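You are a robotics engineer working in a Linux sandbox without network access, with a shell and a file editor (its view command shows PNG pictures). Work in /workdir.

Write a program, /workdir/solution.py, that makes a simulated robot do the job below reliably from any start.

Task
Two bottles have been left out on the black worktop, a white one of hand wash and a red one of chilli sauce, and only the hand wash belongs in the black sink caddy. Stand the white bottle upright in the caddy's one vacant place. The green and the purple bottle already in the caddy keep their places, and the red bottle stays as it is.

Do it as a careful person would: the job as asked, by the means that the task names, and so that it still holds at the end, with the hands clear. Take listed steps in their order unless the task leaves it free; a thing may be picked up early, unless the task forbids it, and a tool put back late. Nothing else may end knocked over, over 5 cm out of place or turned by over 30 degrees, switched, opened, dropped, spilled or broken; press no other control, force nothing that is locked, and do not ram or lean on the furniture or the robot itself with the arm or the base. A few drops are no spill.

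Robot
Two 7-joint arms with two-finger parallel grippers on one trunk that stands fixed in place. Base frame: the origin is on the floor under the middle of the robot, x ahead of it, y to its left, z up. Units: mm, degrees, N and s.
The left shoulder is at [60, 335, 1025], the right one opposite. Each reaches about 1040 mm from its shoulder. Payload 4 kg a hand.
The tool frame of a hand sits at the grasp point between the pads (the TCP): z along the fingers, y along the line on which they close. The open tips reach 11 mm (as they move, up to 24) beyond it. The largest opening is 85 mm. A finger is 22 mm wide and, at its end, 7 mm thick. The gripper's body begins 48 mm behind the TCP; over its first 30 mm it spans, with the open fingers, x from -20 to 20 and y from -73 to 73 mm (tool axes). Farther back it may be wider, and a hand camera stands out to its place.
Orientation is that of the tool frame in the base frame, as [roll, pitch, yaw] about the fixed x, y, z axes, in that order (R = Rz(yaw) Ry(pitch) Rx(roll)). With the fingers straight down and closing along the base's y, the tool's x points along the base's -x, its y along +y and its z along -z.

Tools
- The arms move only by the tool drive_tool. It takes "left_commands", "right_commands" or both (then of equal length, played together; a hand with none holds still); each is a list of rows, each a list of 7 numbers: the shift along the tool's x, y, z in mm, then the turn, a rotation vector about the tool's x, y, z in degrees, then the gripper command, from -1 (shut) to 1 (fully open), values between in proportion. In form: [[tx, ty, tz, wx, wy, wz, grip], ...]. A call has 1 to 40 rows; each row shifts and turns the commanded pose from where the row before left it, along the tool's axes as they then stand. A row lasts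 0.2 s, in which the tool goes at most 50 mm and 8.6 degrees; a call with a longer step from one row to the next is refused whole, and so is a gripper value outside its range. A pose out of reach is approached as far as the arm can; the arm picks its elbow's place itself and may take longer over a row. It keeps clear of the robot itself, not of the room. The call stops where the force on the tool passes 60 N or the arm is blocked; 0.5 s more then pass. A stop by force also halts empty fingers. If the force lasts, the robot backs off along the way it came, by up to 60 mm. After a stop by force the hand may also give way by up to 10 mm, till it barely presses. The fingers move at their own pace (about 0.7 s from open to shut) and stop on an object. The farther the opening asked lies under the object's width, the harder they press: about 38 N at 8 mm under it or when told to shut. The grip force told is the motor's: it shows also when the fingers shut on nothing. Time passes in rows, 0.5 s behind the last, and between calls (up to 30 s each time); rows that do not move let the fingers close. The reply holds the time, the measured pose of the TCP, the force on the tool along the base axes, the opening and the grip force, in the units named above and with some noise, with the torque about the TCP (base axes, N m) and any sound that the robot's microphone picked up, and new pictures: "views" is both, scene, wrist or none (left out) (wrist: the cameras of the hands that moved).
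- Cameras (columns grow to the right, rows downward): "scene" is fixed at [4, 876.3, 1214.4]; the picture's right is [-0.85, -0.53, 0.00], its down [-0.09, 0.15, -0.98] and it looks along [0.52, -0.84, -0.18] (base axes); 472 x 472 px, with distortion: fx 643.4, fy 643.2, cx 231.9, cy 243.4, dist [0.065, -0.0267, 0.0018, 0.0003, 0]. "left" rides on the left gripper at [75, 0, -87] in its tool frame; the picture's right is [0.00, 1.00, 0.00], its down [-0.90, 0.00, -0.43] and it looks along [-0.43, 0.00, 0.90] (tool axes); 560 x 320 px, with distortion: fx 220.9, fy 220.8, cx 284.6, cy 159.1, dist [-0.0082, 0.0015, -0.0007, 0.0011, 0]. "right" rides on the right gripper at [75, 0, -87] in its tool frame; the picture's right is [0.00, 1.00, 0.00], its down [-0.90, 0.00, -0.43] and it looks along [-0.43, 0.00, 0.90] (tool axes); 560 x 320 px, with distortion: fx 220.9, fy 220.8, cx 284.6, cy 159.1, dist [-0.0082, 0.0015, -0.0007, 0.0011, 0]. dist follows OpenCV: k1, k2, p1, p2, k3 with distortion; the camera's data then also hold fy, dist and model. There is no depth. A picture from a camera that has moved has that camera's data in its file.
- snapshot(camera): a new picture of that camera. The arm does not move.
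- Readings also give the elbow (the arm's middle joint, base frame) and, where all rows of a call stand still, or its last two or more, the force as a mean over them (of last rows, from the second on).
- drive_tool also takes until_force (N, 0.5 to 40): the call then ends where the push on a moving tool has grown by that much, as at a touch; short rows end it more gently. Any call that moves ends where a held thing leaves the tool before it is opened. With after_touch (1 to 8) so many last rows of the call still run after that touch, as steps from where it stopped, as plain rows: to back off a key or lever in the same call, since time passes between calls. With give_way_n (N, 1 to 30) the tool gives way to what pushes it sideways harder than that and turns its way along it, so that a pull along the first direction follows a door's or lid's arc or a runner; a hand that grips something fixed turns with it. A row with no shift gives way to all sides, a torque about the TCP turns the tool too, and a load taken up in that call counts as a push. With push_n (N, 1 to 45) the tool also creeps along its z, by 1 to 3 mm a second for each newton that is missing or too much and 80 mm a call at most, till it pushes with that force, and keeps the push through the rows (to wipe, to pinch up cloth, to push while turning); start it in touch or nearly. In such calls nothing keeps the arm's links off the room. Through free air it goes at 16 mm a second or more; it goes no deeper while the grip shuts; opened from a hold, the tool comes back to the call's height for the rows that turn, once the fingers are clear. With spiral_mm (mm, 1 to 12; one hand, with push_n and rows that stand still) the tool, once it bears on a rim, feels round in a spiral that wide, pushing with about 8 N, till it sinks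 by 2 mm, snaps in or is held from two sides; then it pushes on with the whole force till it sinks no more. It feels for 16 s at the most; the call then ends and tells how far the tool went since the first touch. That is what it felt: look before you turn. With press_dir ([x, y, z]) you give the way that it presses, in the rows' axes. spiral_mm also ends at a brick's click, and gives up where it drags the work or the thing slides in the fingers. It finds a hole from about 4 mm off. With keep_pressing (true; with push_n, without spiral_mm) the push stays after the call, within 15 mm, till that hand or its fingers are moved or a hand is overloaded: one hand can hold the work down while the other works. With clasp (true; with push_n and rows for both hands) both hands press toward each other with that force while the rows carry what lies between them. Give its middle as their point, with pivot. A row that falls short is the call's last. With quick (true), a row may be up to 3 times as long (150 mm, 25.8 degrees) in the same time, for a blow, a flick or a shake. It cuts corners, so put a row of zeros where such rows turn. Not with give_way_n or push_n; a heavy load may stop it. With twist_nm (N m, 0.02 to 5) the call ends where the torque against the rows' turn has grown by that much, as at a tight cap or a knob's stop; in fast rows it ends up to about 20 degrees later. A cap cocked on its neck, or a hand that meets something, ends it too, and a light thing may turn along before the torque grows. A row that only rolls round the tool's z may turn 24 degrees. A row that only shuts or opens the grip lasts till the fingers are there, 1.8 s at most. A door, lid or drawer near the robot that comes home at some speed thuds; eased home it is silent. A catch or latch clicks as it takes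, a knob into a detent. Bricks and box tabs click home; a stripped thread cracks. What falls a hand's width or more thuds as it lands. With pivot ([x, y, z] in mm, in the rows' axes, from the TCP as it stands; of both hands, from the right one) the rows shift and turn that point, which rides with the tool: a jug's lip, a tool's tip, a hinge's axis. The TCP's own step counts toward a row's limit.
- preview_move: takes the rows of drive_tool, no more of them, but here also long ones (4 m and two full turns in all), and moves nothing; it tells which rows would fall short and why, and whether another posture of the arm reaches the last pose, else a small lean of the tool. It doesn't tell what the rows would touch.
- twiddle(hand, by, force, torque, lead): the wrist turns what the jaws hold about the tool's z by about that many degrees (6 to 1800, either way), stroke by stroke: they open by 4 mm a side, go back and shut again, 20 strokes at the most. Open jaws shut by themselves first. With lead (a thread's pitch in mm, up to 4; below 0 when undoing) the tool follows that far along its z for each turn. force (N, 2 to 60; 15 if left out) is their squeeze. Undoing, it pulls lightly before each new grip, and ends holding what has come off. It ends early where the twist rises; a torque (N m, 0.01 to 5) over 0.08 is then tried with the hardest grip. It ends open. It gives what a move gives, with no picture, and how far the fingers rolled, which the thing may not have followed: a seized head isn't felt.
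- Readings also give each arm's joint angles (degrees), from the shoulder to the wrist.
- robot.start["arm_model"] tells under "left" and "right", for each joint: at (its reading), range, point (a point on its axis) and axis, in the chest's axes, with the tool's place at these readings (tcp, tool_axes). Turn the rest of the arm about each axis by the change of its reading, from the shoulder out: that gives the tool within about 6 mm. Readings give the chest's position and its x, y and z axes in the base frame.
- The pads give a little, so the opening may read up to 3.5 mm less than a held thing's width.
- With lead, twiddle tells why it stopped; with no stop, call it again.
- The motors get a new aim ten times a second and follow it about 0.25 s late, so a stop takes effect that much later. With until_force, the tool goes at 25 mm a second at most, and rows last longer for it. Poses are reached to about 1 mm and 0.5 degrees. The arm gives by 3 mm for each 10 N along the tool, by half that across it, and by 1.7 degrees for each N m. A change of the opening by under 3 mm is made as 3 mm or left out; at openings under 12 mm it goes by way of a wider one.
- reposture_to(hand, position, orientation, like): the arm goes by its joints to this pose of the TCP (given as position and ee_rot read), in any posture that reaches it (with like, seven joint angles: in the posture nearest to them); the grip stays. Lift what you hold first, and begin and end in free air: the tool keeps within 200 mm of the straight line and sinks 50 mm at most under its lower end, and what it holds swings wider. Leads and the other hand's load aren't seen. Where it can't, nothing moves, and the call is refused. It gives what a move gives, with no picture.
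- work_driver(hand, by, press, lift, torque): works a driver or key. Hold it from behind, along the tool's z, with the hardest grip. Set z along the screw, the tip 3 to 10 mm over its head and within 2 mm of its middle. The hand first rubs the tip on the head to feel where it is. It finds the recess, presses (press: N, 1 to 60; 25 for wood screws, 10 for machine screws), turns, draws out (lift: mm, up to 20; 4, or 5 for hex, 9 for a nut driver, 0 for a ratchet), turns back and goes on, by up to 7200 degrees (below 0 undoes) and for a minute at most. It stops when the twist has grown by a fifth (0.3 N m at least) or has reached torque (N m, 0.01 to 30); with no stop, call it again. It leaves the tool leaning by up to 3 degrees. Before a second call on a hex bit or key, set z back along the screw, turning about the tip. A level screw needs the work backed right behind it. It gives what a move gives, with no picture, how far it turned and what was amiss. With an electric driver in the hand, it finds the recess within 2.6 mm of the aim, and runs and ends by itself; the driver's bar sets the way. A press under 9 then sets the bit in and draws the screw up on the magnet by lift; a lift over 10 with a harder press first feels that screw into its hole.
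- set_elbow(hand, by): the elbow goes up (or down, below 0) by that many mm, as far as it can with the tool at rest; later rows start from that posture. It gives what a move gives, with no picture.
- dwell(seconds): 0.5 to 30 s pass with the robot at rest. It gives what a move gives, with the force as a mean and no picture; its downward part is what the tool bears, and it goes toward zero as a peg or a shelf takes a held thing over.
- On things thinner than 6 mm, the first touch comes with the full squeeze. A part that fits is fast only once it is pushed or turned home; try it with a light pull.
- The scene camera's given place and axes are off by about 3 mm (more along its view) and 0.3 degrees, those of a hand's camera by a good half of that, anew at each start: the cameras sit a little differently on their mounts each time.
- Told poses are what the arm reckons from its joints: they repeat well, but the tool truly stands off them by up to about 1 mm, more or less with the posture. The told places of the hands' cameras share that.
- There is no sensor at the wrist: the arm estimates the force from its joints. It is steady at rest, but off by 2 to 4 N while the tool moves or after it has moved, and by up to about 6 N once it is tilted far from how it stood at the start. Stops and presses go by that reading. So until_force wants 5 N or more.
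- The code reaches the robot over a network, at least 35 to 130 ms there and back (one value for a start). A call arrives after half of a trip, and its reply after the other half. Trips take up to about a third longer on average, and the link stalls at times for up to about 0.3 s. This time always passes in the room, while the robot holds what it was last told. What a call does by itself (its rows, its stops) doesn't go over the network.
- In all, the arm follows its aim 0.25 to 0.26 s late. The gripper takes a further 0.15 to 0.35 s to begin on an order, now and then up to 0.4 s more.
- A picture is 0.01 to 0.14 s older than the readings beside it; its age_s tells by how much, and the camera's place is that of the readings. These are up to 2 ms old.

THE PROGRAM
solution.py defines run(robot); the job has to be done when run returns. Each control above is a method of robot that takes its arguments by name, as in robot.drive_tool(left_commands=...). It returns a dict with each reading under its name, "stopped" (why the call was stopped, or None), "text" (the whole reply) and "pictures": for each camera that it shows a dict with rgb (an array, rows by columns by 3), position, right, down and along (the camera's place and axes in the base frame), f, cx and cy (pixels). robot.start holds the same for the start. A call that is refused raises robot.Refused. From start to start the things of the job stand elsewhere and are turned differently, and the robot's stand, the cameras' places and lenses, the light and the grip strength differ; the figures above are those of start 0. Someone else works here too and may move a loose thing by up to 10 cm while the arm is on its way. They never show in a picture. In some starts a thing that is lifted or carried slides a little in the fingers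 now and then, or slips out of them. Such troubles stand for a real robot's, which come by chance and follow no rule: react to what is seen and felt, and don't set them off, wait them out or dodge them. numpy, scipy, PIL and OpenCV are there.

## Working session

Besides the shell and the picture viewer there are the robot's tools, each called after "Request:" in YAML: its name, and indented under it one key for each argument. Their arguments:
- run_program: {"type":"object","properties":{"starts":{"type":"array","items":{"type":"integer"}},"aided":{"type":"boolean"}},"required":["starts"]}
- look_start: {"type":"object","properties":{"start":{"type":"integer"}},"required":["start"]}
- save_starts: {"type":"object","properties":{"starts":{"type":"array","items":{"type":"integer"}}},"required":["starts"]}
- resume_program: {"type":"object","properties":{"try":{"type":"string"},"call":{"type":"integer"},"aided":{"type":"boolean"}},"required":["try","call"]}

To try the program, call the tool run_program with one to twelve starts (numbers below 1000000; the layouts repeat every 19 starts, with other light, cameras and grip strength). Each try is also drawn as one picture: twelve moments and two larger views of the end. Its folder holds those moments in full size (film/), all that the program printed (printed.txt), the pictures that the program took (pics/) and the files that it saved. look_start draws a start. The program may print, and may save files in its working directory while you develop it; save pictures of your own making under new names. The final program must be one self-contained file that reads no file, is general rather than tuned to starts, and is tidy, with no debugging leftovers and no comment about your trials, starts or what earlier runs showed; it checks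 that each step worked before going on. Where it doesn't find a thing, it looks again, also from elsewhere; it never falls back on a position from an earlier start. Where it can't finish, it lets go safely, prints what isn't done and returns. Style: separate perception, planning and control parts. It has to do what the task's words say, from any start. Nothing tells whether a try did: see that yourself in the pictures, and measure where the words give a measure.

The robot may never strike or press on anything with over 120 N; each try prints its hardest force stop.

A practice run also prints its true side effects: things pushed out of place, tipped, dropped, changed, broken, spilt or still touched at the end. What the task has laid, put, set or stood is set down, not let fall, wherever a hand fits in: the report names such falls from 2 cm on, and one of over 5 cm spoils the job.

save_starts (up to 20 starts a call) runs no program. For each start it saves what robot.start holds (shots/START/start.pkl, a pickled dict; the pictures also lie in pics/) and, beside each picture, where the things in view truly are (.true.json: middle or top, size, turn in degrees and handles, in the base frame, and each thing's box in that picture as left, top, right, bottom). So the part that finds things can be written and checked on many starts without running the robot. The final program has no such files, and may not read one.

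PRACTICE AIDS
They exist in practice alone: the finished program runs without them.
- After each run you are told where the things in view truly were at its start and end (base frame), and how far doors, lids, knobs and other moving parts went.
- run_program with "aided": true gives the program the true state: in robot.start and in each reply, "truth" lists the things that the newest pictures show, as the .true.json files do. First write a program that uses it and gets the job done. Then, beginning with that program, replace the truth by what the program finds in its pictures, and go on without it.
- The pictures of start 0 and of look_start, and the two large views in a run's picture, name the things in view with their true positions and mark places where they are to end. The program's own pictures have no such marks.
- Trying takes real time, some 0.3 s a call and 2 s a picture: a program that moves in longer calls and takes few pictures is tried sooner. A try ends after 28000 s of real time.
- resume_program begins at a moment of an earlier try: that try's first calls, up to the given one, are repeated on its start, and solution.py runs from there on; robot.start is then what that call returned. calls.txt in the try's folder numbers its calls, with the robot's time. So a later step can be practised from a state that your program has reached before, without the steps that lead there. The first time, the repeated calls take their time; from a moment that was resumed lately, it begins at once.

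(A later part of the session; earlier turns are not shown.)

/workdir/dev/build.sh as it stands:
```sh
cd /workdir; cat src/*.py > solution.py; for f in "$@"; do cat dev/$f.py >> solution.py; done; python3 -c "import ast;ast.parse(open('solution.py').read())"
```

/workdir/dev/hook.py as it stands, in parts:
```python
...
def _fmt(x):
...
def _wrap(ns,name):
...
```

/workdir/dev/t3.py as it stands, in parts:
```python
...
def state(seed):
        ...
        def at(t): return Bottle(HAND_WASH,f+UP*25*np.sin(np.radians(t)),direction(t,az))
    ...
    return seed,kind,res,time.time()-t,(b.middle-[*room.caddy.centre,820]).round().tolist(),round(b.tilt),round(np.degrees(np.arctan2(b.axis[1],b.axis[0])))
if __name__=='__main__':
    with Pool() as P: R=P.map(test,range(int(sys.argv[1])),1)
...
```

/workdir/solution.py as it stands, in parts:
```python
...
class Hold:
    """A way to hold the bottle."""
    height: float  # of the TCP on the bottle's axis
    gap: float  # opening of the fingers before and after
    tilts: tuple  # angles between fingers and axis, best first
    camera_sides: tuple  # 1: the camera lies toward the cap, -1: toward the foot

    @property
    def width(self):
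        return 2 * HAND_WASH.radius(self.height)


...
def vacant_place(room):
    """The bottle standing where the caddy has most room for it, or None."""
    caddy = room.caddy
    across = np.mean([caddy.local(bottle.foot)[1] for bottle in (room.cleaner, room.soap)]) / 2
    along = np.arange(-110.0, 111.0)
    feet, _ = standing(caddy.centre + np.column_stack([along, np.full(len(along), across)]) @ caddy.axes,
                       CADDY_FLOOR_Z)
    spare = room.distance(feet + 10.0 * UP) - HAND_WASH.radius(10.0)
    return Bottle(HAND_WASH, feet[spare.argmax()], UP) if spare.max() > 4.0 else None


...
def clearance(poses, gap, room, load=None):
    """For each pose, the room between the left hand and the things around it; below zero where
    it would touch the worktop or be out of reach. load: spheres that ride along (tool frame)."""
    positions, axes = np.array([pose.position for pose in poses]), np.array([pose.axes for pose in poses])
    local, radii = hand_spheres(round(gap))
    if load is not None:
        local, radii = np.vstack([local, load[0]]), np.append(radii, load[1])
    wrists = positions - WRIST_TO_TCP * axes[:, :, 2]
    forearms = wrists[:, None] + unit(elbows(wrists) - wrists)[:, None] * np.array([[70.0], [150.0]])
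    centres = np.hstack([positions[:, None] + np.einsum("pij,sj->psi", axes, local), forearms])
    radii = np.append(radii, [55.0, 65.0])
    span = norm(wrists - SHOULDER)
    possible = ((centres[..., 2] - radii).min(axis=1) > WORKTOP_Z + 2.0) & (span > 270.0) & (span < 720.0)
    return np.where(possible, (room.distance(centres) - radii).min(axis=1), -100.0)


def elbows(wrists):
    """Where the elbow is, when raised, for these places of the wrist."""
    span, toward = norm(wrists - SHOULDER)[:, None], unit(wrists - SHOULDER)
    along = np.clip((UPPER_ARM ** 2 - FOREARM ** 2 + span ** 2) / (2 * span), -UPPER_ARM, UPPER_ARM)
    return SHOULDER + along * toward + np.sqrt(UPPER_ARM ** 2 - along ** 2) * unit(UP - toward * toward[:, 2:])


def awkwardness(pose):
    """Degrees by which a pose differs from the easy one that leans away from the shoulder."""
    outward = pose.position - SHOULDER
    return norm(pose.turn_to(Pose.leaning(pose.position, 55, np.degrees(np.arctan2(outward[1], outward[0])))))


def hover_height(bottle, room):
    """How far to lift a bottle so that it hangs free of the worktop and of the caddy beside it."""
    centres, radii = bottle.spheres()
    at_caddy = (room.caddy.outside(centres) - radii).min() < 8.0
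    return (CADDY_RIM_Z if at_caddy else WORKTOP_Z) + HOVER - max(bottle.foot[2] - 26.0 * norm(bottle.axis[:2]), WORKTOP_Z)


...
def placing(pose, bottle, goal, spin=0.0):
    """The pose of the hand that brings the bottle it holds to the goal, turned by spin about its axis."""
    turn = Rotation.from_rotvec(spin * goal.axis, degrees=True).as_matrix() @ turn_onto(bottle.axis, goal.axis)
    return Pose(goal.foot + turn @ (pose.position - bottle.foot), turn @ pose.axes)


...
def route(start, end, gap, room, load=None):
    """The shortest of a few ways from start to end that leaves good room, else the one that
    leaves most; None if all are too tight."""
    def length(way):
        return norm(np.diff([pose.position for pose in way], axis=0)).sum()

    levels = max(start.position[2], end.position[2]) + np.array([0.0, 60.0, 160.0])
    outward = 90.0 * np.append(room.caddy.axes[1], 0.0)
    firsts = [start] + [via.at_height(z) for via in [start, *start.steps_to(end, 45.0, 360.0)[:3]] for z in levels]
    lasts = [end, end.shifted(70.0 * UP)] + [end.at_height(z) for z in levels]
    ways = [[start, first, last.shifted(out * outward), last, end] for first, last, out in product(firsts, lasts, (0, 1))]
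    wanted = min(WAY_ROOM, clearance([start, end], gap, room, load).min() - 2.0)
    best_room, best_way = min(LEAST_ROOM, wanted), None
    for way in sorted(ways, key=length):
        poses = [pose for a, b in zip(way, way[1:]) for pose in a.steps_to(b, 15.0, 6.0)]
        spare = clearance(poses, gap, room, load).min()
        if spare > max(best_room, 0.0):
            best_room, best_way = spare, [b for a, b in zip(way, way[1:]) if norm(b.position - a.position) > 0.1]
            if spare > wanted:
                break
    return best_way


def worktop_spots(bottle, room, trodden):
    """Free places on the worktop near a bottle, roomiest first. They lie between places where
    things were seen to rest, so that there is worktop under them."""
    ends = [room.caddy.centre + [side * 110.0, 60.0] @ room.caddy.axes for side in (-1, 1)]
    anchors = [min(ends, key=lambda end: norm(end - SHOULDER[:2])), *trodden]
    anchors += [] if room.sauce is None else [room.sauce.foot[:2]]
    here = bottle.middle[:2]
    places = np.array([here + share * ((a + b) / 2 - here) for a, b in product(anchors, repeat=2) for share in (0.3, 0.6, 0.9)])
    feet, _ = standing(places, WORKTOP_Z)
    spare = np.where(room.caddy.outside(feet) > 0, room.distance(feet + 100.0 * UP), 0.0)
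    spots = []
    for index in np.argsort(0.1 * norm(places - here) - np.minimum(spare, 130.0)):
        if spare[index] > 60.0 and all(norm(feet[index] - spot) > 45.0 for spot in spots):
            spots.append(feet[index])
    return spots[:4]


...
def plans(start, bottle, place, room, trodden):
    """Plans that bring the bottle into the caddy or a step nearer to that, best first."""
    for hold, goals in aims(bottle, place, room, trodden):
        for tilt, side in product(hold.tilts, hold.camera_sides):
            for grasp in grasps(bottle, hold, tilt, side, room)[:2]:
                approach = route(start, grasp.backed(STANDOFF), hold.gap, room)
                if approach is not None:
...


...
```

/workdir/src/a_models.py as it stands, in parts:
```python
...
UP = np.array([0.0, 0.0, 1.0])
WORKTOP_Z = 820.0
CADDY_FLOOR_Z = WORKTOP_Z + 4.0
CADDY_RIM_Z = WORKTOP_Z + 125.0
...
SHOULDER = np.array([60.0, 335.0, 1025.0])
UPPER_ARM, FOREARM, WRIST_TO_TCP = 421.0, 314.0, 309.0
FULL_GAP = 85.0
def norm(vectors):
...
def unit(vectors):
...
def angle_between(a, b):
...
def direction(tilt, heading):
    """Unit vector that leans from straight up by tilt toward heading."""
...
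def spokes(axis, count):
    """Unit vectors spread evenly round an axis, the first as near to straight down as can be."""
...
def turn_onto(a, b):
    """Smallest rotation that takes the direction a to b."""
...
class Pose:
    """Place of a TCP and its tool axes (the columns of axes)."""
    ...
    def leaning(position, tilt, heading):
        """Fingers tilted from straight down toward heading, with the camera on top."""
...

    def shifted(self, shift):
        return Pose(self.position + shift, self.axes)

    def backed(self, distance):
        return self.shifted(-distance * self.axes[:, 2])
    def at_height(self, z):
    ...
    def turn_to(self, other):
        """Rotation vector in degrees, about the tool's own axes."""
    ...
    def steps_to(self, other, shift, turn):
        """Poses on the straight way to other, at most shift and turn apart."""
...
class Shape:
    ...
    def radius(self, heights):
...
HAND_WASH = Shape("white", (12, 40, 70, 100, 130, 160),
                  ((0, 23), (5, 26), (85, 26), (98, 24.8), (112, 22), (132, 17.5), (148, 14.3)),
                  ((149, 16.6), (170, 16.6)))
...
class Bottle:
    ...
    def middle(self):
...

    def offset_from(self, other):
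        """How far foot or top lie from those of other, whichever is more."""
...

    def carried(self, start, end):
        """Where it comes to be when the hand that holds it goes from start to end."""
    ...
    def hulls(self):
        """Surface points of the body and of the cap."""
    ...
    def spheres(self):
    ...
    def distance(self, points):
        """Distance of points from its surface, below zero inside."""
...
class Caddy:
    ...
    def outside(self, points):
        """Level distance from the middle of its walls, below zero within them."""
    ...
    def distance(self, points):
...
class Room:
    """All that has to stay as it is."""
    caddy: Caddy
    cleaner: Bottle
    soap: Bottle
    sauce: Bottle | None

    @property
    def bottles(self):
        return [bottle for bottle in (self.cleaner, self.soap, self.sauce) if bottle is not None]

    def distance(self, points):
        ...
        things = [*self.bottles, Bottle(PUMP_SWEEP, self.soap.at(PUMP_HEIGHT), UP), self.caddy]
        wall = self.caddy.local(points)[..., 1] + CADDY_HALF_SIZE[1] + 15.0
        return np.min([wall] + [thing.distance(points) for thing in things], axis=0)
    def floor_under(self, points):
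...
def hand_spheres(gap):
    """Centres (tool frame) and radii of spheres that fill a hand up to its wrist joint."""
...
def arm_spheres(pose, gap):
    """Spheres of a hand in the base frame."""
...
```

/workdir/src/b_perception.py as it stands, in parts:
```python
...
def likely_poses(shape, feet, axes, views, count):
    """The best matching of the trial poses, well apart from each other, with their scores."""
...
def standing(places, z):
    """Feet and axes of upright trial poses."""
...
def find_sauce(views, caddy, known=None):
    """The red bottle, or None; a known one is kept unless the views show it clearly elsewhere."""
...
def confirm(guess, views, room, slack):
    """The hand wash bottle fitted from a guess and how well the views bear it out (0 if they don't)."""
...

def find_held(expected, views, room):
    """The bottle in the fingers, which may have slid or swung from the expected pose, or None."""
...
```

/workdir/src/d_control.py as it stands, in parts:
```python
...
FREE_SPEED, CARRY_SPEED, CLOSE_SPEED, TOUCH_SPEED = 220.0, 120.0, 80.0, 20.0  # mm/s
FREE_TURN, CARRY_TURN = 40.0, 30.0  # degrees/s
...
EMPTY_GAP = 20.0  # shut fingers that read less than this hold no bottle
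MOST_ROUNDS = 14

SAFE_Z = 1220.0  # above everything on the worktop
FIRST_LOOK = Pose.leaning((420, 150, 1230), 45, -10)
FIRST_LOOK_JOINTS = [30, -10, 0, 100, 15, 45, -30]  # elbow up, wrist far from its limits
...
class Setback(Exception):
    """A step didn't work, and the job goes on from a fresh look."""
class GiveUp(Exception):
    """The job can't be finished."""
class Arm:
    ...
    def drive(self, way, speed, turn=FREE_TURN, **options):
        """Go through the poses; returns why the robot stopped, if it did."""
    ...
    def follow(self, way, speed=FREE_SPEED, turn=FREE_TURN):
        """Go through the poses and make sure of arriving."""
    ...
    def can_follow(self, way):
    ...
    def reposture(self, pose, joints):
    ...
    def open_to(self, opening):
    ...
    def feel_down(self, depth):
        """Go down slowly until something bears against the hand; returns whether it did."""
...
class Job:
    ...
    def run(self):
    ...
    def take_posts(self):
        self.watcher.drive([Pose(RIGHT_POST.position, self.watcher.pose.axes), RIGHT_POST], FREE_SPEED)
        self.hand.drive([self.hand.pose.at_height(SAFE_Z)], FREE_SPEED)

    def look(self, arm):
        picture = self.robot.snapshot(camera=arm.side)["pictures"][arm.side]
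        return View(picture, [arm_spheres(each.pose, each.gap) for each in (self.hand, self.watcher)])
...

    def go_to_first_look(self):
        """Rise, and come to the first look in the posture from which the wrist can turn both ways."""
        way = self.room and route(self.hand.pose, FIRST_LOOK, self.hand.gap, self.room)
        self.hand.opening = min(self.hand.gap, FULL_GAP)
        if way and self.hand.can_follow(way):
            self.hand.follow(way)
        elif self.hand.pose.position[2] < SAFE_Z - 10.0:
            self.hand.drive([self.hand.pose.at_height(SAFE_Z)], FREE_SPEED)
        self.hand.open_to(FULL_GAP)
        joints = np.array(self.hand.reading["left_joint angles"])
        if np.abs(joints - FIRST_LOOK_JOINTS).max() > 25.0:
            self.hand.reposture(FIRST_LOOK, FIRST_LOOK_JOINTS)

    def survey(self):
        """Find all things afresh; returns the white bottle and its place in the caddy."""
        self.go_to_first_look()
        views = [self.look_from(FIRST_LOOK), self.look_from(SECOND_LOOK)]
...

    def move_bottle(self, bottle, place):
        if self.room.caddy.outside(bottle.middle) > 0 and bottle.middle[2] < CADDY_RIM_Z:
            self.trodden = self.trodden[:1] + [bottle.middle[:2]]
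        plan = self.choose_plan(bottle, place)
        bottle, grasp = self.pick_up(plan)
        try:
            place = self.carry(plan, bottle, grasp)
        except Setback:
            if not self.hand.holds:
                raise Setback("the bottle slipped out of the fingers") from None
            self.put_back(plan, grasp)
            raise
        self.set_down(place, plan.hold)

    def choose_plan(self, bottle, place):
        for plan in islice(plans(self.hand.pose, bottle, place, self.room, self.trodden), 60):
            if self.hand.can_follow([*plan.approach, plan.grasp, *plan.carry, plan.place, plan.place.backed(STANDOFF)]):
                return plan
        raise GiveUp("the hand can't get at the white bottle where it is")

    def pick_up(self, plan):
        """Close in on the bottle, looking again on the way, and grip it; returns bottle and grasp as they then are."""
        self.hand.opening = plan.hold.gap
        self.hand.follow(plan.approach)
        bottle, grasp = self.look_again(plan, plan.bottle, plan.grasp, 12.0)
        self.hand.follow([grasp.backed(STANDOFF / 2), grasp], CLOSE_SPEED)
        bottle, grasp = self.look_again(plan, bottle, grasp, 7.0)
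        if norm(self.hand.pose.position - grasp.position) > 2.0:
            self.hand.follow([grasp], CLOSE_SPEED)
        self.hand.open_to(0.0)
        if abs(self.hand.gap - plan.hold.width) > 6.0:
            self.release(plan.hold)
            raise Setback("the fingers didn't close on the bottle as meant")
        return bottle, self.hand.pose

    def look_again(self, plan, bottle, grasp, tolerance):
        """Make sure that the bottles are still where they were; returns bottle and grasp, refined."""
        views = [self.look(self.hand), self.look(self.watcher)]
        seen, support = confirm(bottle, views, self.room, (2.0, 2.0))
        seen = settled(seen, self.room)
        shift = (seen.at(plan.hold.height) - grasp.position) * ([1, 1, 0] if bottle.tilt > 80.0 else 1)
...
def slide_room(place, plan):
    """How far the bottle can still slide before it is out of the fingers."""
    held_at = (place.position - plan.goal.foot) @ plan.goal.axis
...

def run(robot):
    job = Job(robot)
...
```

```bash
cd /workdir && cat > src/c_planning.py <<'E'
# ======================================================================
# Planning: where the bottle goes, how it is held and which way the hand takes
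# ======================================================================

GOOD_ROOM = 30.0  # more room than this round the hand earns a pose nothing
WAY_ROOM = 20.0  # kept on the way, where its ends allow that
STANDOFF = 80.0  # the hand closes in on the bottle, and leaves it, from this far back
HOVER = 40.0  # a carried bottle stays this high: more than it can slide in the fingers
UPRIGHT = 5.0  # degrees of tilt within which a bottle counts as standing


@dataclass(frozen=True)
class Hold:
    """A way to hold the bottle."""
    height: float  # of the TCP on the bottle's axis
    tilts: tuple  # angles between fingers and axis, best first
    play: float = 12.5  # between each open finger and the bottle
    least_room: float = 6.0  # between the hand and anything else

    @property
    def width(self):
        return 2 * HAND_WASH.radius(self.height)

    @property
    def gap(self):
        return self.width + 2 * self.play


BY_CAP = Hold(151.0, (55, 45, 65, 35, 25, 75, 85, 15))
BY_SHOULDER = Hold(130.0, (55, 45, 65, 35, 25, 75, 85))
BY_BODY = [Hold(height, (75, 85, 65, 55, 95, 45, 105, 115)) for height in (72.0, 95.0, 40.0)]


@dataclass(frozen=True)
class Plan:
    bottle: Bottle
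    goal: Bottle
    hold: Hold
    approach: list  # of poses; ends at the standoff before the grasp
    grasp: Pose
    lift: np.ndarray  # first shift with the bottle
    carry: list  # of poses; ends above the place
    place: Pose

    @property
    def poses(self):
        return [*self.approach, self.grasp, self.grasp.shifted(self.lift), *self.carry,
                self.place, self.place.backed(STANDOFF)]


def vacant_place(room):
    """The bottle standing where the caddy has most room for it, or None."""
    caddy = room.caddy
    across = np.mean([caddy.local(bottle.foot)[1] for bottle in (room.cleaner, room.soap)]) / 2
    along = np.arange(-110.0, 111.0)
    feet, _ = standing(caddy.centre + np.column_stack([along, np.full(len(along), across)]) @ caddy.axes,
                       CADDY_FLOOR_Z)
    spare = room.distance(feet + 10.0 * UP) - HAND_WASH.radius(10.0)
    return Bottle(HAND_WASH, feet[spare.argmax()], UP) if spare.max() > 4.0 else None


def stands_in(bottle, place, room):
    return bottle.tilt < UPRIGHT and room.caddy.outside(bottle.foot) < 0 and norm(bottle.foot - place.foot) < 25.0


def settled(bottle, room):
    """A bottle that was seen nearly upright or nearly flat on a floor, set exactly so."""
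    floor = room.floor_under(bottle.middle)
    if bottle.tilt < UPRIGHT and abs(bottle.foot[2] - floor) < 8.0:
        return Bottle(HAND_WASH, np.append(bottle.at(BY_CAP.height)[:2], floor), UP)
    level = floor + HAND_WASH.radius(50.0)
    if abs(bottle.tilt - 90.0) < UPRIGHT and abs(bottle.middle[2] - level) < 8.0:
        axis = unit(bottle.axis * [1, 1, 0])
        return Bottle(HAND_WASH, np.append(bottle.middle[:2], level) - HAND_WASH.height / 2 * axis, axis)
    return bottle


def clearance(poses, gap, room, load=None):
    """For each pose, the room between the left hand and the things around it; below zero where
    it would touch the worktop or be out of reach. load: spheres that ride along (tool frame)."""
    positions, axes = np.array([pose.position for pose in poses]), np.array([pose.axes for pose in poses])
    local, radii = hand_spheres(round(gap))
    if load is not None:
        local, radii = np.vstack([local, load[0]]), np.append(radii, load[1])
    wrists = positions - WRIST_TO_TCP * axes[:, :, 2]
    forearms = wrists[:, None] + unit(elbows(wrists) - wrists)[:, None] * np.array([[70.0], [150.0]])
    centres = np.hstack([positions[:, None] + np.einsum("pij,sj->psi", axes, local), forearms])
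    radii = np.append(radii, [55.0, 65.0])
    span = norm(wrists - SHOULDER)
    possible = ((centres[..., 2] - radii).min(axis=1) > WORKTOP_Z + 4.0) & (span > 270.0) & (span < 720.0)
    return np.where(possible, (room.distance(centres) - radii).min(axis=1), -100.0)


def elbows(wrists):
    """Where the elbow is, when raised, for these places of the wrist."""
    span, toward = norm(wrists - SHOULDER)[:, None], unit(wrists - SHOULDER)
    along = np.clip((UPPER_ARM ** 2 - FOREARM ** 2 + span ** 2) / (2 * span), -UPPER_ARM, UPPER_ARM)
    return SHOULDER + along * toward + np.sqrt(UPPER_ARM ** 2 - along ** 2) * unit(UP - toward * toward[:, 2:])


def awkwardness(pose):
    """Degrees by which a pose differs from the easy one that leans away from the shoulder."""
    outward = pose.position - SHOULDER
    return norm(pose.turn_to(Pose.leaning(pose.position, 55, np.degrees(np.arctan2(outward[1], outward[0])))))


def hover_height(bottle, room):
    """How far to lift a bottle so that it hangs free of the worktop and of the caddy beside it."""
    centres, radii = bottle.spheres()
    if (room.caddy.outside(centres) - radii).min() > 8.0:
        return HOVER
    return CADDY_RIM_Z + HOVER - min(hull[:, 2].min() for hull in bottle.hulls())


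def ranked(poses, bottle, hold, room):
    """Those poses at a bottle that the hand can come to, close in, leave and lift from, best first."""
    lift = hover_height(bottle, room) * UP
    rooms = np.minimum(clearance(poses, hold.gap, room), clearance(poses, hold.width, room))
    costs = {}
    for index in np.flatnonzero(rooms > hold.least_room):
        pose = poses[index]
        stages = [stage for share in (0.2, 0.5, 1.0)
                  for stage in (pose.backed(share * STANDOFF), pose.shifted(share * lift))]
        spare = min(rooms[index], clearance(stages, hold.gap, room).min())
        if spare > hold.least_room:
            costs[index] = 0.2 * awkwardness(pose) - min(spare, GOOD_ROOM)
    return [poses[index] for index in sorted(costs, key=costs.get)]


def grasps(bottle, hold, tilt, room):
    """Poses round the bottle that hold it in this way, with the camera on either side, best first.
    Over a lying bottle they stay a little back, to keep the fingertips off the worktop."""
    cos, sin = np.cos(np.radians(tilt)), np.sin(np.radians(tilt))
    poses = []
    for side in (1, -1):
        ring = []
        for spoke in spokes(bottle.axis, 36):
            x, z = side * (cos * spoke + sin * bottle.axis), sin * spoke - cos * bottle.axis
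            pose = Pose(bottle.at(hold.height), np.column_stack([x, np.cross(z, x), z]))
            ring.append(pose.backed(6.0 if bottle.tilt > 75.0 else 0.0))
        centres, radii = arm_spheres(ring[0], hold.gap)
        if (bottle.distance(centres) - radii).min() > 1.0:
            poses += ring
    return ranked(poses, bottle, hold, room) if poses else []


def placing(pose, bottle, goal, spin=0.0):
    """The pose of the hand that brings the bottle it holds to the goal, turned by spin about its axis."""
    turn = Rotation.from_rotvec(spin * goal.axis, degrees=True).as_matrix() @ turn_onto(bottle.axis, goal.axis)
    return Pose(goal.foot + turn @ (pose.position - bottle.foot), turn @ pose.axes)


def placing_like(place, pose, bottle, goal):
    """Of the poses that bring the held bottle to the goal, the one that is turned most like place."""
    unspun = placing(pose, bottle, goal)
    turn = Rotation.from_matrix(place.axes @ unspun.axes.T).as_quat()
    return placing(pose, bottle, goal, 2 * np.degrees(np.arctan2(turn[:3] @ goal.axis, turn[3])))


def placings(pose, bottle, goal, hold, room):
    return ranked([placing(pose, bottle, goal, spin) for spin in range(0, 360, 10)], goal, hold, room)


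def load_spheres(pose, bottle):
    """The held bottle as spheres in the tool frame, with some room for it to slide."""
    centres, radii = bottle.spheres()
    centres = np.vstack([centres, bottle.at(8.0)])
    return (centres - pose.position) @ pose.axes, np.append(radii, radii[0])


def first_lift(grasp, bottle, hold, room):
    """The shift that lifts the bottle: straight up, or slanting away from what it would brush."""
    def spare(shift):
        stages = [grasp.shifted(share * shift) for share in (0.6, 0.8, 1.0)]
        return min(clearance(stages, hold.width, room, load_spheres(grasp, bottle)).min(), 12.0)

    up = hover_height(bottle, room) * UP
    return max([up, *(up + 25.0 * spokes(UP, 8))], key=spare)


def route(start, end, gap, room, load=None):
    """The shortest of a few ways from start to end that leaves good room, else the one that
    leaves most; None if all are too tight."""
    def length(way):
        return norm(np.diff([pose.position for pose in way], axis=0)).sum()

    levels = max(start.position[2], end.position[2]) + np.array([0.0, 60.0, 160.0])
    outward = 90.0 * np.append(room.caddy.axes[1], 0.0)
    firsts = [start] + [via.at_height(z) for via in [start, *start.steps_to(end, 45.0, 360.0)[:3]] for z in levels]
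    lasts = [end, end.shifted(70.0 * UP)] + [end.at_height(z) for z in levels]
    ways = [[start, first, last.shifted(out * outward), last, end]
            for first, last, out in product(firsts, lasts, (0, 1))]
    wanted = min(WAY_ROOM, clearance([start, end], gap, room, load).min() - 2.0)
    best_room, best_way = max(min(wanted, 6.0), 0.0), None
    for way in sorted(ways, key=length):
        legs = [(a, b) for a, b in zip(way, way[1:]) if norm(b.position - a.position) + norm(a.turn_to(b)) > 0.1]
        poses = [pose for a, b in legs for pose in a.steps_to(b, 15.0, 6.0)]
        spare = clearance([*poses, end], gap, room, load).min()
        if spare > best_room:
            best_room, best_way = spare, [b for _, b in legs] or [end]
            if spare > wanted:
                break
    return best_way


def worktop_spots(bottle, room, trodden):
    """Free places on the worktop near a bottle, roomiest first. They lie between places where
    things were seen to rest, so that there is worktop under them."""
    ends = [room.caddy.centre + [side * 110.0, 60.0] @ room.caddy.axes for side in (-1, 1)]
    anchors = [min(ends, key=lambda end: norm(end - SHOULDER[:2])), *trodden]
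    anchors += [] if room.sauce is None else [room.sauce.foot[:2]]
    here = bottle.middle[:2]
    places = np.array([here + share * ((a + b) / 2 - here)
                       for a, b in product(anchors, repeat=2) for share in (0.3, 0.6, 0.9)])
    feet, _ = standing(places, WORKTOP_Z)
    spare = np.where(room.caddy.outside(feet) > 0, room.distance(feet + 100.0 * UP), 0.0)
    spots = []
    for index in np.argsort(0.1 * norm(places - here) - np.minimum(spare, 130.0)):
        if spare[index] > 60.0 and all(norm(feet[index] - spot) > 45.0 for spot in spots):
            spots.append(feet[index])
    return spots[:3]


def aims(bottle, place, room, trodden):
    """Pairs of holds and goals, in the order in which they are worth trying: straight into the
    caddy, else stood on the worktop, else laid there so that it can be stood up next."""
    spots = worktop_spots(bottle, room, trodden)
    axes = sorted((direction(90, heading) for heading in range(0, 360, 30)),
                  key=lambda axis: abs(angle_between(axis, unit(SHOULDER - bottle.middle)) - 75.0))[:4]
    stood = [Bottle(HAND_WASH, spot, UP) for spot in spots]
    laid = [Bottle(HAND_WASH, spot + HAND_WASH.radius(50.0) * UP - HAND_WASH.height / 2 * axis, axis)
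            for spot in spots for axis in axes if bottle.tilt > 45.0]
    laid = [goal for goal in laid if (room.distance(goal.spheres()[0]) - goal.spheres()[1]).min() > 20.0]
    yield [BY_CAP, BY_SHOULDER], [place]
    for goals in (stood, laid):
        yield [*BY_BODY, BY_SHOULDER, BY_CAP], [goal for goal in goals if goal.offset_from(bottle) > 40.0]


def plans(start, bottle, place, room, trodden):
    """Plans that bring the bottle into the caddy or a step nearer to that, best first.
    Those that need the hand in a tight spot come last."""
    for tight, (holds, goals) in product((False, True), aims(bottle, place, room, trodden)):
        for hold in (replace(hold, play=7.0, least_room=0.0) if tight else hold for hold in holds):
            for tilt in hold.tilts if goals else ():
                for grasp in grasps(bottle, hold, tilt, room)[:2]:
                    yield from islice(plans_with(start, bottle, goals, hold, grasp, room), 2)


def plans_with(start, bottle, goals, hold, grasp, room):
    """Plans for one grasp, one for each goal that it serves."""
    approach = None
    for goal in goals:
        for place in placings(grasp, bottle, goal, hold, room)[:2]:
            approach = approach or route(start, grasp.backed(STANDOFF), hold.gap, replace(room, hand_wash=bottle))
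            if approach is None:
                return
            lift = first_lift(grasp, bottle, hold, room)
            above = place.shifted(hover_height(goal, room) * UP)
            carry = route(grasp.shifted(lift), above, hold.width, room, load_spheres(grasp, bottle))
            if carry is not None:
                yield Plan(bottle, goal, hold, approach, grasp, lift, carry, place)
                break


def slide_room(place, goal):
    """How far the bottle can still slide before it is out of the fingers."""
    held_at = (place.position - goal.foot) @ goal.axis
    return np.clip(HAND_WASH.height + 15.0 - held_at, 10.0, HOVER - 5.0)


E
python3 - <<'E'
s=open('src/a_models.py').read()
s=s.replace('''    """All that has to stay as it is."""
    caddy: Caddy
    cleaner: Bottle
    soap: Bottle
    sauce: Bottle | None
''','''    """All that the hand and its load have to keep clear of."""
    caddy: Caddy
    cleaner: Bottle
    soap: Bottle
    sauce: Bottle | None
    hand_wash: Bottle | None = None  # counts only while the hand is on its way to it
''')
s=s.replace("(self.cleaner, self.soap, self.sauce) if bottle is not None]","(self.cleaner, self.soap, self.sauce, self.hand_wash) if bottle]")
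open('src/a_models.py','w').write(s)
E
OMP_NUM_THREADS=1 python3 dev/t3.py 200 20
```

```text
in {'none': 25, 'caddy h151': 24, 'stood h151': 1} max t 1.1
out {'caddy h130': 12, 'stood h72': 14, 'caddy h151': 18, 'stood h95': 2, 'stood h40': 4} max t 0.7
lying {'caddy h151': 32, 'stood h95': 4, 'laid h72': 7, 'stood h40': 1, 'stood h72': 2, 'caddy h130': 1, 'none': 3} max t 7.9
stand {'caddy h151': 50} max t 0.2
0 in [-93.0, 21.0, 85.0] 40 129
4 in [-16.0, -50.0, 78.0] 50 -15
16 in [-76.0, -28.0, 85.0] 40 -71
28 in [-67.0, -22.0, 80.0] 47 -77
40 in [-75.0, 33.0, 86.0] 39 83
44 in [-98.0, 31.0, 86.0] 39 97
52 in [-64.0, -35.0, 86.0] 39 -64
56 in [-37.0, -40.0, 90.0] 29 -6
72 in [-17.0, -51.0, 83.0] 44 -13
84 in [-70.0, -47.0, 91.0] 27 -58
92 in [-56.0, -21.0, 92.0] 25 -28
100 in [-66.0, -32.0, 86.0] 39 -77
116 in [-43.0, -49.0, 91.0] 26 -47
120 in [-93.0, 22.0, 82.0] 45 90
122 lying [-41.0, 179.0, 25.0] 90 75
132 in [-100.0, 22.0, 80.0] 47 98
140 in [-33.0, -51.0, 90.0] 31 -23
144 in [-66.0, 42.0, 88.0] 35 56
156 in [-49.0, 50.0, 90.0] 30 26
160 in [-37.0, -44.0, 86.0] 38 -41
```

```bash
cd /workdir && cat > dev/t4.py <<'E'
import sys; sys.argv=[sys.argv[0]]+sys.argv[1:]
src_t3=open('dev/t3.py').read().split("if __name__")[0]; exec(src_t3)
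for seed in map(int,sys.argv[1:]):
    kind,room,b=state(seed); place=vacant_place(room)
    print(seed,kind,room.caddy.centre,b.at(151).round(),b.axis.round(2),'hover',hover_height(b,room).round())
    for hold in (BY_CAP,replace(BY_CAP,play=7.,least_room=-50.)):
        for tilt in hold.tilts:
            gs=grasps(b,hold,tilt,room)
            if gs:
                g=gs[0]; ps=placings(g,b,place,hold,room)
                print('  ',hold.play,tilt,len(gs),g.axes[:,2].round(2),clearance([g,g.backed(16),g.backed(40),g.backed(80),g.shifted(80*UP),g.shifted(160*UP)],hold.gap,room).round(),len(ps))
E
python3 dev/t4.py 40 16 122
```

```text
40 in [ 781. -175.] [ 711. -101.  957.] [0.08 0.62 0.78] hover 160.0
   7.0 55 26 [ 0.53 -0.84 -0.11] [-5. -3. 17.  7. 36. 53.] 9
   7.0 45 26 [ 0.52 -0.79 -0.33] [-5.  1. 19. 38. 39. 56.] 7
   7.0 65 22 [ 0.84 -0.5  -0.23] [-6.  2. 13. 34. 35. 52.] 11
   7.0 35 24 [ 0.4  -0.8  -0.46] [-6.  1. 20. 37. 39. 56.] 0
   7.0 25 22 [-0.04 -0.9  -0.44] [-0. -0. 14. 29. 23. 39.] 0
   7.0 75 18 [ 0.65 -0.73  0.19] [-5. -5.  7. 21. 35. 52.] 11
   7.0 85 14 [ 0.95 -0.31  0.04] [-4.  1.  8. 17. 34. 51.] 11
   7.0 15 12 [ 0.1  -0.76 -0.65] [-6. -2. 20. 60. 36. 53.] 0
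16 in [ 731. -225.] [ 669. -293.  956.] [ 0.21 -0.61  0.77] hover 160.0
   7.0 85 8 [ 0.67 -0.41 -0.62] [-6. -6. 10. 28. -5. -5.] 11Traceback (most recent call last):
  File "/workdir/dev/t4.py", line 5, in <module>
    print(seed,kind,room.caddy.centre,b.at(151).round(),b.axis.round(2),'hover',hover_height(b,room).round())
                                                                                ^^^^^^^^^^^^^^^^^^^^^^^^^^
AttributeError: 'float' object has no attribute 'round'
```

```bash
cd /workdir && python3 - <<'E'
s=open('src/c_planning.py').read()
s=s.replace('''    play: float = 12.5 ''','''    back: float = 0.0  # how far the TCP stays short of the axis
    play: float = 12.5 ''')
s=s.replace('''BY_BODY = [''','''BY_TIP = Hold(161.0, (45, 55, 35, 65, 25, 75, 15, 85, 5), back=9.0)
BY_BODY = [''')
s=s.replace("pose.backed(6.0 if bottle.tilt > 75.0 else 0.0)","pose.backed(max(hold.back, 6.0 if bottle.tilt > 75.0 else 0.0))")
s=s.replace("yield [BY_CAP, BY_SHOULDER], [place]","yield [BY_CAP, BY_SHOULDER], [place]")
s=s.replace("[*BY_BODY, BY_SHOULDER, BY_CAP], [goal","[*BY_BODY, BY_SHOULDER, BY_CAP, BY_TIP], [goal")
open('src/c_planning.py','w').write(s)
s=open('src/a_models.py').read()
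s=s.replace("CADDY_HALF_SIZE[1] + 15.0","CADDY_HALF_SIZE[1] + 24.0")
open('src/a_models.py','w').write(s)
E
sed -i "s/hover_height(b,room).round()/hover_height(b,room)/" dev/t4.py; OMP_NUM_THREADS=1 python3 dev/t3.py 200 20
```

```text
in {'stood h161': 17, 'none': 16, 'caddy h151': 17} max t 1.4
out {'caddy h130': 12, 'stood h72': 17, 'caddy h151': 16, 'stood h95': 2, 'stood h40': 2, 'stood h161': 1} max t 0.7
lying {'caddy h151': 33, 'stood h95': 4, 'laid h72': 7, 'stood h40': 1, 'stood h72': 2, 'none': 3} max t 1.4
stand {'caddy h151': 50} max t 0.2
4 in [-16.0, -50.0, 78.0] 50 -15
16 in [-76.0, -28.0, 85.0] 40 -71
28 in [-67.0, -22.0, 80.0] 47 -77
52 in [-64.0, -35.0, 86.0] 39 -64
56 in [-37.0, -40.0, 90.0] 29 -6
72 in [-17.0, -51.0, 83.0] 44 -13
92 in [-56.0, -21.0, 92.0] 25 -28
116 in [-43.0, -49.0, 91.0] 26 -47
120 in [-93.0, 22.0, 82.0] 45 90
122 lying [-41.0, 179.0, 25.0] 90 75
132 in [-100.0, 22.0, 80.0] 47 98
140 in [-33.0, -51.0, 90.0] 31 -23
156 in [-49.0, 50.0, 90.0] 30 26
160 in [-37.0, -44.0, 86.0] 38 -41
164 in [-47.0, -47.0, 90.0] 30 -47
166 lying [-24.0, 236.0, 25.0] 90 83
168 in [-43.0, -46.0, 91.0] 27 -55
176 in [-95.0, -33.0, 86.0] 39 -109
178 lying [-188.0, 41.0, 25.0] 90 -86
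```

```bash
cd /workdir && sed -i "s/for hold in (BY_CAP,replace(BY_CAP,play=7.,least_room=-50.)):/for hold in (replace(BY_TIP,play=7.,least_room=-50.),):/; s/for tilt in hold.tilts:/for tilt in hold.tilts[:9:2]:/" dev/t4.py && python3 dev/t4.py 16 92 120 156 178
```

```text
16 in [ 731. -225.] [ 669. -293.  956.] [ 0.21 -0.61  0.77] hover 159.71442462042342
92 in [ 831. -175.] [ 799. -209.  971.] [ 0.37 -0.2   0.91] hover 160.15476341741032
120 in [ 731. -175.] [ 639. -106.  948.] [0.01 0.71 0.71] hover 159.58578627500322
   7.0 45 32 [ 0.61 -0.75 -0.25] [-3.  5.  8. 21. 53. 81.] 9
   7.0 35 36 [ 0.49 -0.79 -0.38] [-3.  5.  4. 10. 61. 81.] 5
   7.0 25 38 [ 0.32 -0.84 -0.45] [-6. -3. -3.  4. 59. 76.] 0
   7.0 15 42 [-0.01 -0.87 -0.5 ] [-1.  4. 22. 28. 46. 62.] 0
   7.0 5 70 [ 0.01 -0.77 -0.64] [-3.  4. 28. 55. 47. 63.] 0
156 in [ 831. -175.] [ 812. -111.  967.] [0.45 0.22 0.87] hover 159.99999995454732
178 lying [ 781. -225.] [ 597. -249.  845.] [ 0.07 -1.    0.  ] hover 40.0
```

```bash
cd /workdir && python3 - <<'E'
s=open('src/c_planning.py').read()
s=s.replace("BY_CAP = Hold(151.0, (55, 45, 65, 35, 25, 75, 85, 15))","BY_CAP = Hold(151.0, (55, 45, 65, 35, 25, 75, 85, 15, 95, 105))")
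s=s.replace("(45, 55, 35, 65, 25, 75, 15, 85, 5), back=9.0","(45, 55, 35, 65, 25, 75, 15, 85, 5, 95, 105), back=9.0")
s=s.replace("if bottle.tilt > 45.0]","if bottle.tilt > 25.0]")
open('src/c_planning.py','w').write(s)

s=open('src/b_perception.py').read()
old=s[s.index("def find_held"):]
new='''def find_held(expected, held_at, views, room):
    """The bottle in the fingers, or None. It may have slid from the expected pose, or swung
    about the height at which it is held."""
    grip = expected.at(held_at)
    axes = [expected.axis] + [unit(expected.axis + lean * spoke)
                              for lean in (0.1, 0.2, 0.35, 0.5, 0.7, 1.0) for spoke in spokes(expected.axis, 12)]
    trials = [(grip - (held_at + slide) * axis, axis) for axis in axes for slide in range(0, 36, 7)]
    guesses = [expected] + [guess for guess, _ in likely_poses(HAND_WASH, *map(np.array, zip(*trials)), views, 2)]
    results = [confirm(guess, views, room, (10.0, 4.0)) for guess in guesses]
    bottle, support = max(results, key=lambda result: result[1])
    return bottle if support > 0 else None


'''
s=s.replace(old,new); open('src/b_perception.py','w').write(s)

s=open('src/d_control.py').read()
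a=s.index("    def go_to_first_look"); b=s.index("    def survey")
s=s[:a]+'''    def go_to_first_look(self):
        """Rise, and come to the first look in the posture from which the wrist can turn both ways."""
        self.hand.opening = min(self.hand.gap, FULL_GAP)
        if self.room is not None:
            risen = self.hand.pose.at_height(max(self.hand.pose.position[2], CLEAR_Z))
            way = route(risen, FIRST_LOOK, self.hand.gap, self.room)
            if way and self.hand.can_follow([risen, *way]):
                self.hand.drive([risen, *way], FREE_SPEED)
        if self.hand.pose.position[2] < SAFE_Z - 10.0:
            self.hand.drive([self.hand.pose.at_height(SAFE_Z)], FREE_SPEED)
        self.hand.open_to(FULL_GAP)
        joints = np.array(self.hand.reading["left_joint angles"])
        if np.abs(joints - FIRST_LOOK_JOINTS).max() > 25.0:
            self.hand.reposture(FIRST_LOOK, FIRST_LOOK_JOINTS)

'''+s[b:]
s=s.replace('''        self.hand.drive([self.hand.pose.at_height(SAFE_Z)], FREE_SPEED)

    def look(self''','''
    def look(self''')
s=s.replace('''SAFE_Z = 1220.0  # above everything on the worktop
''','''CLEAR_Z = 1050.0  # a hand this high passes over the two loose bottles
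SAFE_Z = 1220.0  # above everything on the worktop
''')
a=s.index("    def move_bottle"); b=s.index("def run(robot)")
s=s[:a]+'''    def move_bottle(self, bottle, place):
        if self.room.caddy.outside(bottle.middle) > 0:
            self.trodden = self.trodden[:1] + [bottle.middle[:2]]
        plan = self.pick_up(self.choose_plan(bottle, place))
        try:
            place = self.line_up(plan, self.carry(plan))
        except Setback:
            self.check_grip()
            self.put_back(plan)
            raise
        self.set_down(place, plan.hold)

    def choose_plan(self, bottle, place):
        for plan in islice(plans(self.hand.pose, bottle, place, self.room, self.trodden), MOST_PLANS):
            if self.hand.can_follow(plan.poses):
                return plan
        raise GiveUp("the hand can't get at the white bottle where it is")

    def pick_up(self, plan):
        """Close in on the bottle, looking again on the way, and grip it; returns the plan as it then stands."""
        self.hand.opening = plan.hold.gap
        self.hand.follow(plan.approach)
        try:
            plan = self.look_again(plan)
            self.hand.follow([plan.grasp.backed(STANDOFF / 2), plan.grasp], CLOSE_SPEED)
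            plan = self.look_again(plan)
            if norm(self.hand.pose.position - plan.grasp.position) > 2.5:
                self.hand.follow([plan.grasp], CLOSE_SPEED)
            self.hand.open_to(0.0)
            if abs(self.hand.gap - plan.hold.width) > 7.0:
                raise Setback("the fingers didn't close on the bottle as meant")
        except Setback:
            self.hand.open_to(plan.hold.gap)
            self.hand.drive([plan.grasp.backed(STANDOFF)], CLOSE_SPEED)
            raise
        return replace(plan, grasp=self.hand.pose)

    def look_again(self, plan):
        """Make sure that the loose bottles are still where they were; returns the plan, refined."""
        views = [self.look(self.hand), self.look(self.watcher)]
        seen, support = confirm(plan.bottle, views, self.room, (2.0, 2.0))
        shift = settled(seen, self.room).at(plan.hold.height) - plan.bottle.at(plan.hold.height)
        if support == 0 or norm(shift) > 12.0:
            raise Setback("the white bottle isn't where it was")
        sauce = find_sauce(views, self.room.caddy, self.room.sauce)
        if sauce is not self.room.sauce:
            self.room = replace(self.room, sauce=sauce)
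            if clearance(plan.poses, plan.hold.gap, self.room).min() < plan.hold.least_room:
                raise Setback("the red bottle isn't where it was")
        return replace(plan, bottle=plan.bottle.shifted(shift), grasp=plan.grasp.shifted(shift))

    def check_grip(self):
        self.hand.open_to(0.0)
        if not self.hand.holds:
            raise Setback("the bottle slipped out of the fingers")

    def carry(self, plan):
        """Bring the bottle to hang above its goal; returns it as it is seen to hang."""
        place = placing_like(plan.place, plan.grasp, plan.bottle, plan.goal)
        lifted, above = plan.grasp.shifted(plan.lift), place.shifted(hover_height(plan.goal, self.room) * UP)
        way = route(lifted, above, plan.hold.width, self.room, load_spheres(plan.grasp, plan.bottle))
        self.hand.follow([lifted, *(way or plan.carry)], CARRY_SPEED, CARRY_TURN)
        expected = plan.bottle.carried(plan.grasp, self.hand.pose)
        views = [self.look(self.hand), self.look(self.watcher)]
        held = find_held(expected, plan.hold.height, views, self.room) or expected
        if angle_between(held.axis, expected.axis) < 3.0:
            return expected.shifted(held.middle - expected.middle)
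        return held

    def line_up(self, plan, held):
        """Bring the held bottle to just above its goal; returns the pose in which the hand sets it down."""
        pose = self.hand.pose
        place = placing_like(pose, pose, held, plan.goal)
        if clearance([place], plan.hold.gap, self.room)[0] < min(plan.hold.least_room, 2.0):
            options = placings(pose, held, plan.goal, plan.hold, self.room)
            if not options:
                raise Setback("the bottle has swung too far in the fingers")
            place = options[0]
        above = place.at_height(max(pose.position[2], place.position[2] + hover_height(plan.goal, self.room) - 20.0))
        self.hand.follow([above], CARRY_SPEED, CARRY_TURN)
        if not self.hand.holds:
            raise Setback("the fingers are empty")
        self.hand.follow([place.shifted(slide_room(place, plan.goal) * UP)], CARRY_SPEED)
        return place

    def set_down(self, place, hold):
        """Lower the bottle until the floor bears it, then let go and leave."""
        for _ in range(4):
            before = self.hand.pose.position[2]
            touched = self.hand.feel_down(max(before - place.position[2], 0.0) + 12.0)
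            now = self.hand.pose.position[2]
            if not (touched and self.hand.holds):
                break
            if now - place.position[2] < 4.0 or before - now < 2.0:
                self.release(hold)
                return
        self.check_grip()
        raise Setback("the bottle didn't meet the floor where it should")

    def release(self, hold):
        for _ in range(3):
            self.hand.open_to(hold.gap)
            if self.hand.gap > hold.gap - 4.0:
                break
        self.hand.follow([self.hand.pose.backed(STANDOFF)], CLOSE_SPEED)

    def put_back(self, plan):
        """Return the held bottle to where it was taken."""
        lifted = plan.grasp.shifted(plan.lift)
        way = route(self.hand.pose, lifted, plan.hold.width, self.room, load_spheres(plan.grasp, plan.bottle))
        if way is not None:
            self.hand.follow([*way, plan.grasp.shifted(HOVER * unit(plan.lift))], CARRY_SPEED, CARRY_TURN)
            self.set_down(plan.grasp, plan.hold)

    def let_go(self):
        """If the hand still holds the bottle, lower it until it rests, and open."""
        if self.hand.holds:
            self.hand.feel_down(self.hand.pose.position[2] - WORKTOP_Z - 20.0)
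            self.hand.open_to(min(self.hand.gap + 25.0, FULL_GAP))
            self.hand.drive([self.hand.pose.backed(STANDOFF)], CLOSE_SPEED)


'''+s[b:]
s=s.replace("MOST_ROUNDS = 14","MOST_ROUNDS, MOST_PLANS = 16, 80")
open('src/d_control.py','w').write(s)

s=open('src/a_models.py').read()
s=s.replace('''    def offset_from(self, other):''','''    def shifted(self, shift):
        return Bottle(self.shape, self.foot + shift, self.axis)

    def offset_from(self, other):''')
open('src/a_models.py','w').write(s)
s=open('dev/hook.py').read()
s=s.replace("""carry {[p.position.round().tolist() for p in x.carry]})\"""","""lift {x.lift.round().tolist()} carry {[p.position.round().tolist() for p in x.carry]})\"""")
s=s.replace("""Plan(h {x.hold.height} goal""","""Plan(h {x.hold.height}/{x.hold.play} b {_fmt(x.bottle)} goal""")
s=s.replace("""for _n in ('choose_plan','look_again'): _wrap(Job,_n)""","""_wrap(Job,'choose_plan')
_la=Job.look_again
def _la2(s,p):
    r=_la(s,p); _TXT.append('   look_again '+_fmt(r.bottle)); return r
Job.look_again=_la2""")
open('dev/hook.py','w').write(s)
E
OMP_NUM_THREADS=1 python3 dev/t3.py 200 0; for s in 2 4 7; do grep -n "" runs/012_start$s/calls.txt | sed -n 19,25p | cut -c1-120; done
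```

```text
in {'stood h161': 21, 'none': 10, 'caddy h151': 19} max t 1.5
out {'caddy h130': 12, 'stood h72': 17, 'caddy h151': 16, 'stood h95': 2, 'stood h40': 2, 'stood h161': 1} max t 0.9
lying {'caddy h151': 33, 'stood h95': 4, 'laid h72': 7, 'stood h40': 1, 'stood h72': 2, 'none': 3} max t 1.4
stand {'caddy h151': 50} max t 0.2
19:19 27.3 s drive_tool
20:20 29.7 s drive_tool
21:21 31.4 s drive_tool
22:22 33.4 s drive_tool
23:23 36.0 s drive_tool
24:24 36.2 s preview_move
25:25 38.6 s drive_tool
19:19 28.0 s snapshot
20:20 29.6 s drive_tool
21:21 31.7 s drive_tool
22:22 33.5 s drive_tool
23:23 35.5 s drive_tool
24:24 37.8 s drive_tool
25:25 37.9 s preview_move
19:19 27.9 s drive_tool
20:20 30.8 s drive_tool
21:21 32.4 s drive_tool
22:22 34.5 s drive_tool
23:23 36.9 s drive_tool
24:24 37.0 s preview_move
25:25 40.3 s drive_tool
```

```bash
cd /workdir && sh dev/build.sh hook
```

```text
(no output)
```

Request:
resume_program:
  try: "012_start7"
  call: 23
  aided: true

```text
start 7: the program ran to its end; ended at 175 s after 93 calls; force stops 0; side effects: none; picture: runs/013_start7/film.png
truly, at the start (base frame, mm): hand wash bottle middle [747.0, 43.0, 905.0], turned -76.0 degrees; chilli sauce bottle cap middle [730.0, 220.0, 1000.0], turned to -0.0 degrees (shut 0.0, open 150.0); chilli sauce bottle middle [731.0, 219.0, 907.0], turned -90.0 degrees
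truly, at the end (base frame, mm): hand wash bottle middle [758.0, -175.0, 909.0], turned -124.0 degrees; dish soap bottle pump middle [909.0, -146.0, 1124.0], slid to -0.0 (shut 0.0, open 16.0); kitchen cleaner bottle middle [836.0, -166.0, 966.0], turned -165.0 degrees; dish soap bottle middle [917.0, -167.0, 956.0], turned -159.0 degrees; sink caddy middle [834.0, -179.0, 882.0], turned -89.0 degrees; chilli sauce bottle cap middle [730.0, 220.0, 1000.0], turned to -0.0 degrees (shut 0.0, open 150.0)
truly, parts that move: chilli sauce bottle cap turns from 0 (shut) to 150 (open) degrees: -0 at the start, -0 to -0 on the way, -0 at the end; dish soap bottle pump slides from 0 (shut) to 16 (open) mm: -0 at the start, -0 to -0 on the way, -0 at the end; sink tap lever turns from 0 (shut) to 50 (open) degrees: 0 at the start, 0 to 0 on the way, 0 at the end
Done: the hand wash stands in the caddy.
```

Request:
resume_program:
  try: "012_start2"
  call: 23
  aided: true

```text
start 2: the program ran to its end; ended at 63 s after 12 calls; force stops 0; side effects: none; picture: runs/014_start2/film.png
truly, at the start (base frame, mm): hand wash bottle middle [735.0, 44.0, 905.0], turned 118.0 degrees; chilli sauce bottle cap middle [549.0, 181.0, 1000.0], turned to -0.0 degrees (shut 0.0, open 150.0); chilli sauce bottle middle [550.0, 180.0, 907.0], turned -90.0 degrees; kitchen cleaner bottle middle [778.0, -165.0, 966.0], turned -160.0 degrees; sink caddy middle [781.0, -175.0, 882.0], turned -90.0 degrees; dish soap bottle pump middle [857.0, -144.0, 1124.0], slid to -0.0 (shut 0.0, open 16.0)
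truly, at the end (base frame, mm): hand wash bottle middle [696.0, -172.0, 893.0], turned 72.0 degrees; dish soap bottle pump middle [857.0, -144.0, 1124.0], slid to -0.0 (shut 0.0, open 16.0); kitchen cleaner bottle middle [778.0, -166.0, 966.0], turned -160.0 degrees; dish soap bottle middle [864.0, -165.0, 956.0], turned -160.0 degrees; sink caddy middle [781.0, -175.0, 882.0], turned -90.0 degrees; chilli sauce bottle cap middle [549.0, 181.0, 1000.0], turned to -0.0 degrees (shut 0.0, open 150.0)
truly, parts that move: chilli sauce bottle cap turns from 0 (shut) to 150 (open) degrees: -0 at the start, -0 to -0 on the way, -0 at the end; dish soap bottle pump slides from 0 (shut) to 16 (open) mm: -0 at the start, -0 to -0 on the way, -0 at the end
Not done: the hand wash doesn't stand in the caddy, because the hand can't get at the white bottle where it is.
```

Request:
resume_program:
  try: "012_start4"
  call: 24
  aided: true

```text
start 4: the program ran to its end; ended at 65 s after 12 calls; force stops 0; side effects: none; picture: runs/015_start4/film.png
truly, at the start (base frame, mm): hand wash bottle middle [768.0, -1.0, 905.0], turned 80.0 degrees; chilli sauce bottle cap middle [599.0, 74.0, 1000.0], turned to -0.0 degrees (shut 0.0, open 150.0); chilli sauce bottle middle [600.0, 73.0, 907.0], turned -90.0 degrees; kitchen cleaner bottle middle [828.0, -215.0, 966.0], turned -160.0 degrees; sink caddy middle [831.0, -225.0, 882.0], turned -90.0 degrees; dish soap bottle pump middle [907.0, -194.0, 1124.0], slid to -0.0 (shut 0.0, open 16.0)
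truly, at the end (base frame, mm): hand wash bottle middle [736.0, -222.0, 893.0], turned 92.0 degrees; dish soap bottle pump middle [906.0, -194.0, 1124.0], slid to -0.0 (shut 0.0, open 16.0); kitchen cleaner bottle middle [828.0, -216.0, 966.0], turned -160.0 degrees; chilli sauce bottle cap middle [599.0, 74.0, 1000.0], turned to -0.0 degrees (shut 0.0, open 150.0); dish soap bottle middle [914.0, -215.0, 956.0], turned -159.0 degrees; sink caddy middle [831.0, -226.0, 882.0], turned -90.0 degrees; chilli sauce bottle middle [600.0, 73.0, 907.0], turned -90.0 degrees
truly, parts that move: chilli sauce bottle cap turns from 0 (shut) to 150 (open) degrees: -0 at the start, -0 to -0 on the way, -0 at the end; dish soap bottle pump slides from 0 (shut) to 16 (open) mm: -0 at the start, -0 to -0 on the way, -0 at the end
Not done: the hand wash doesn't stand in the caddy, because the hand can't get at the white bottle where it is.
```

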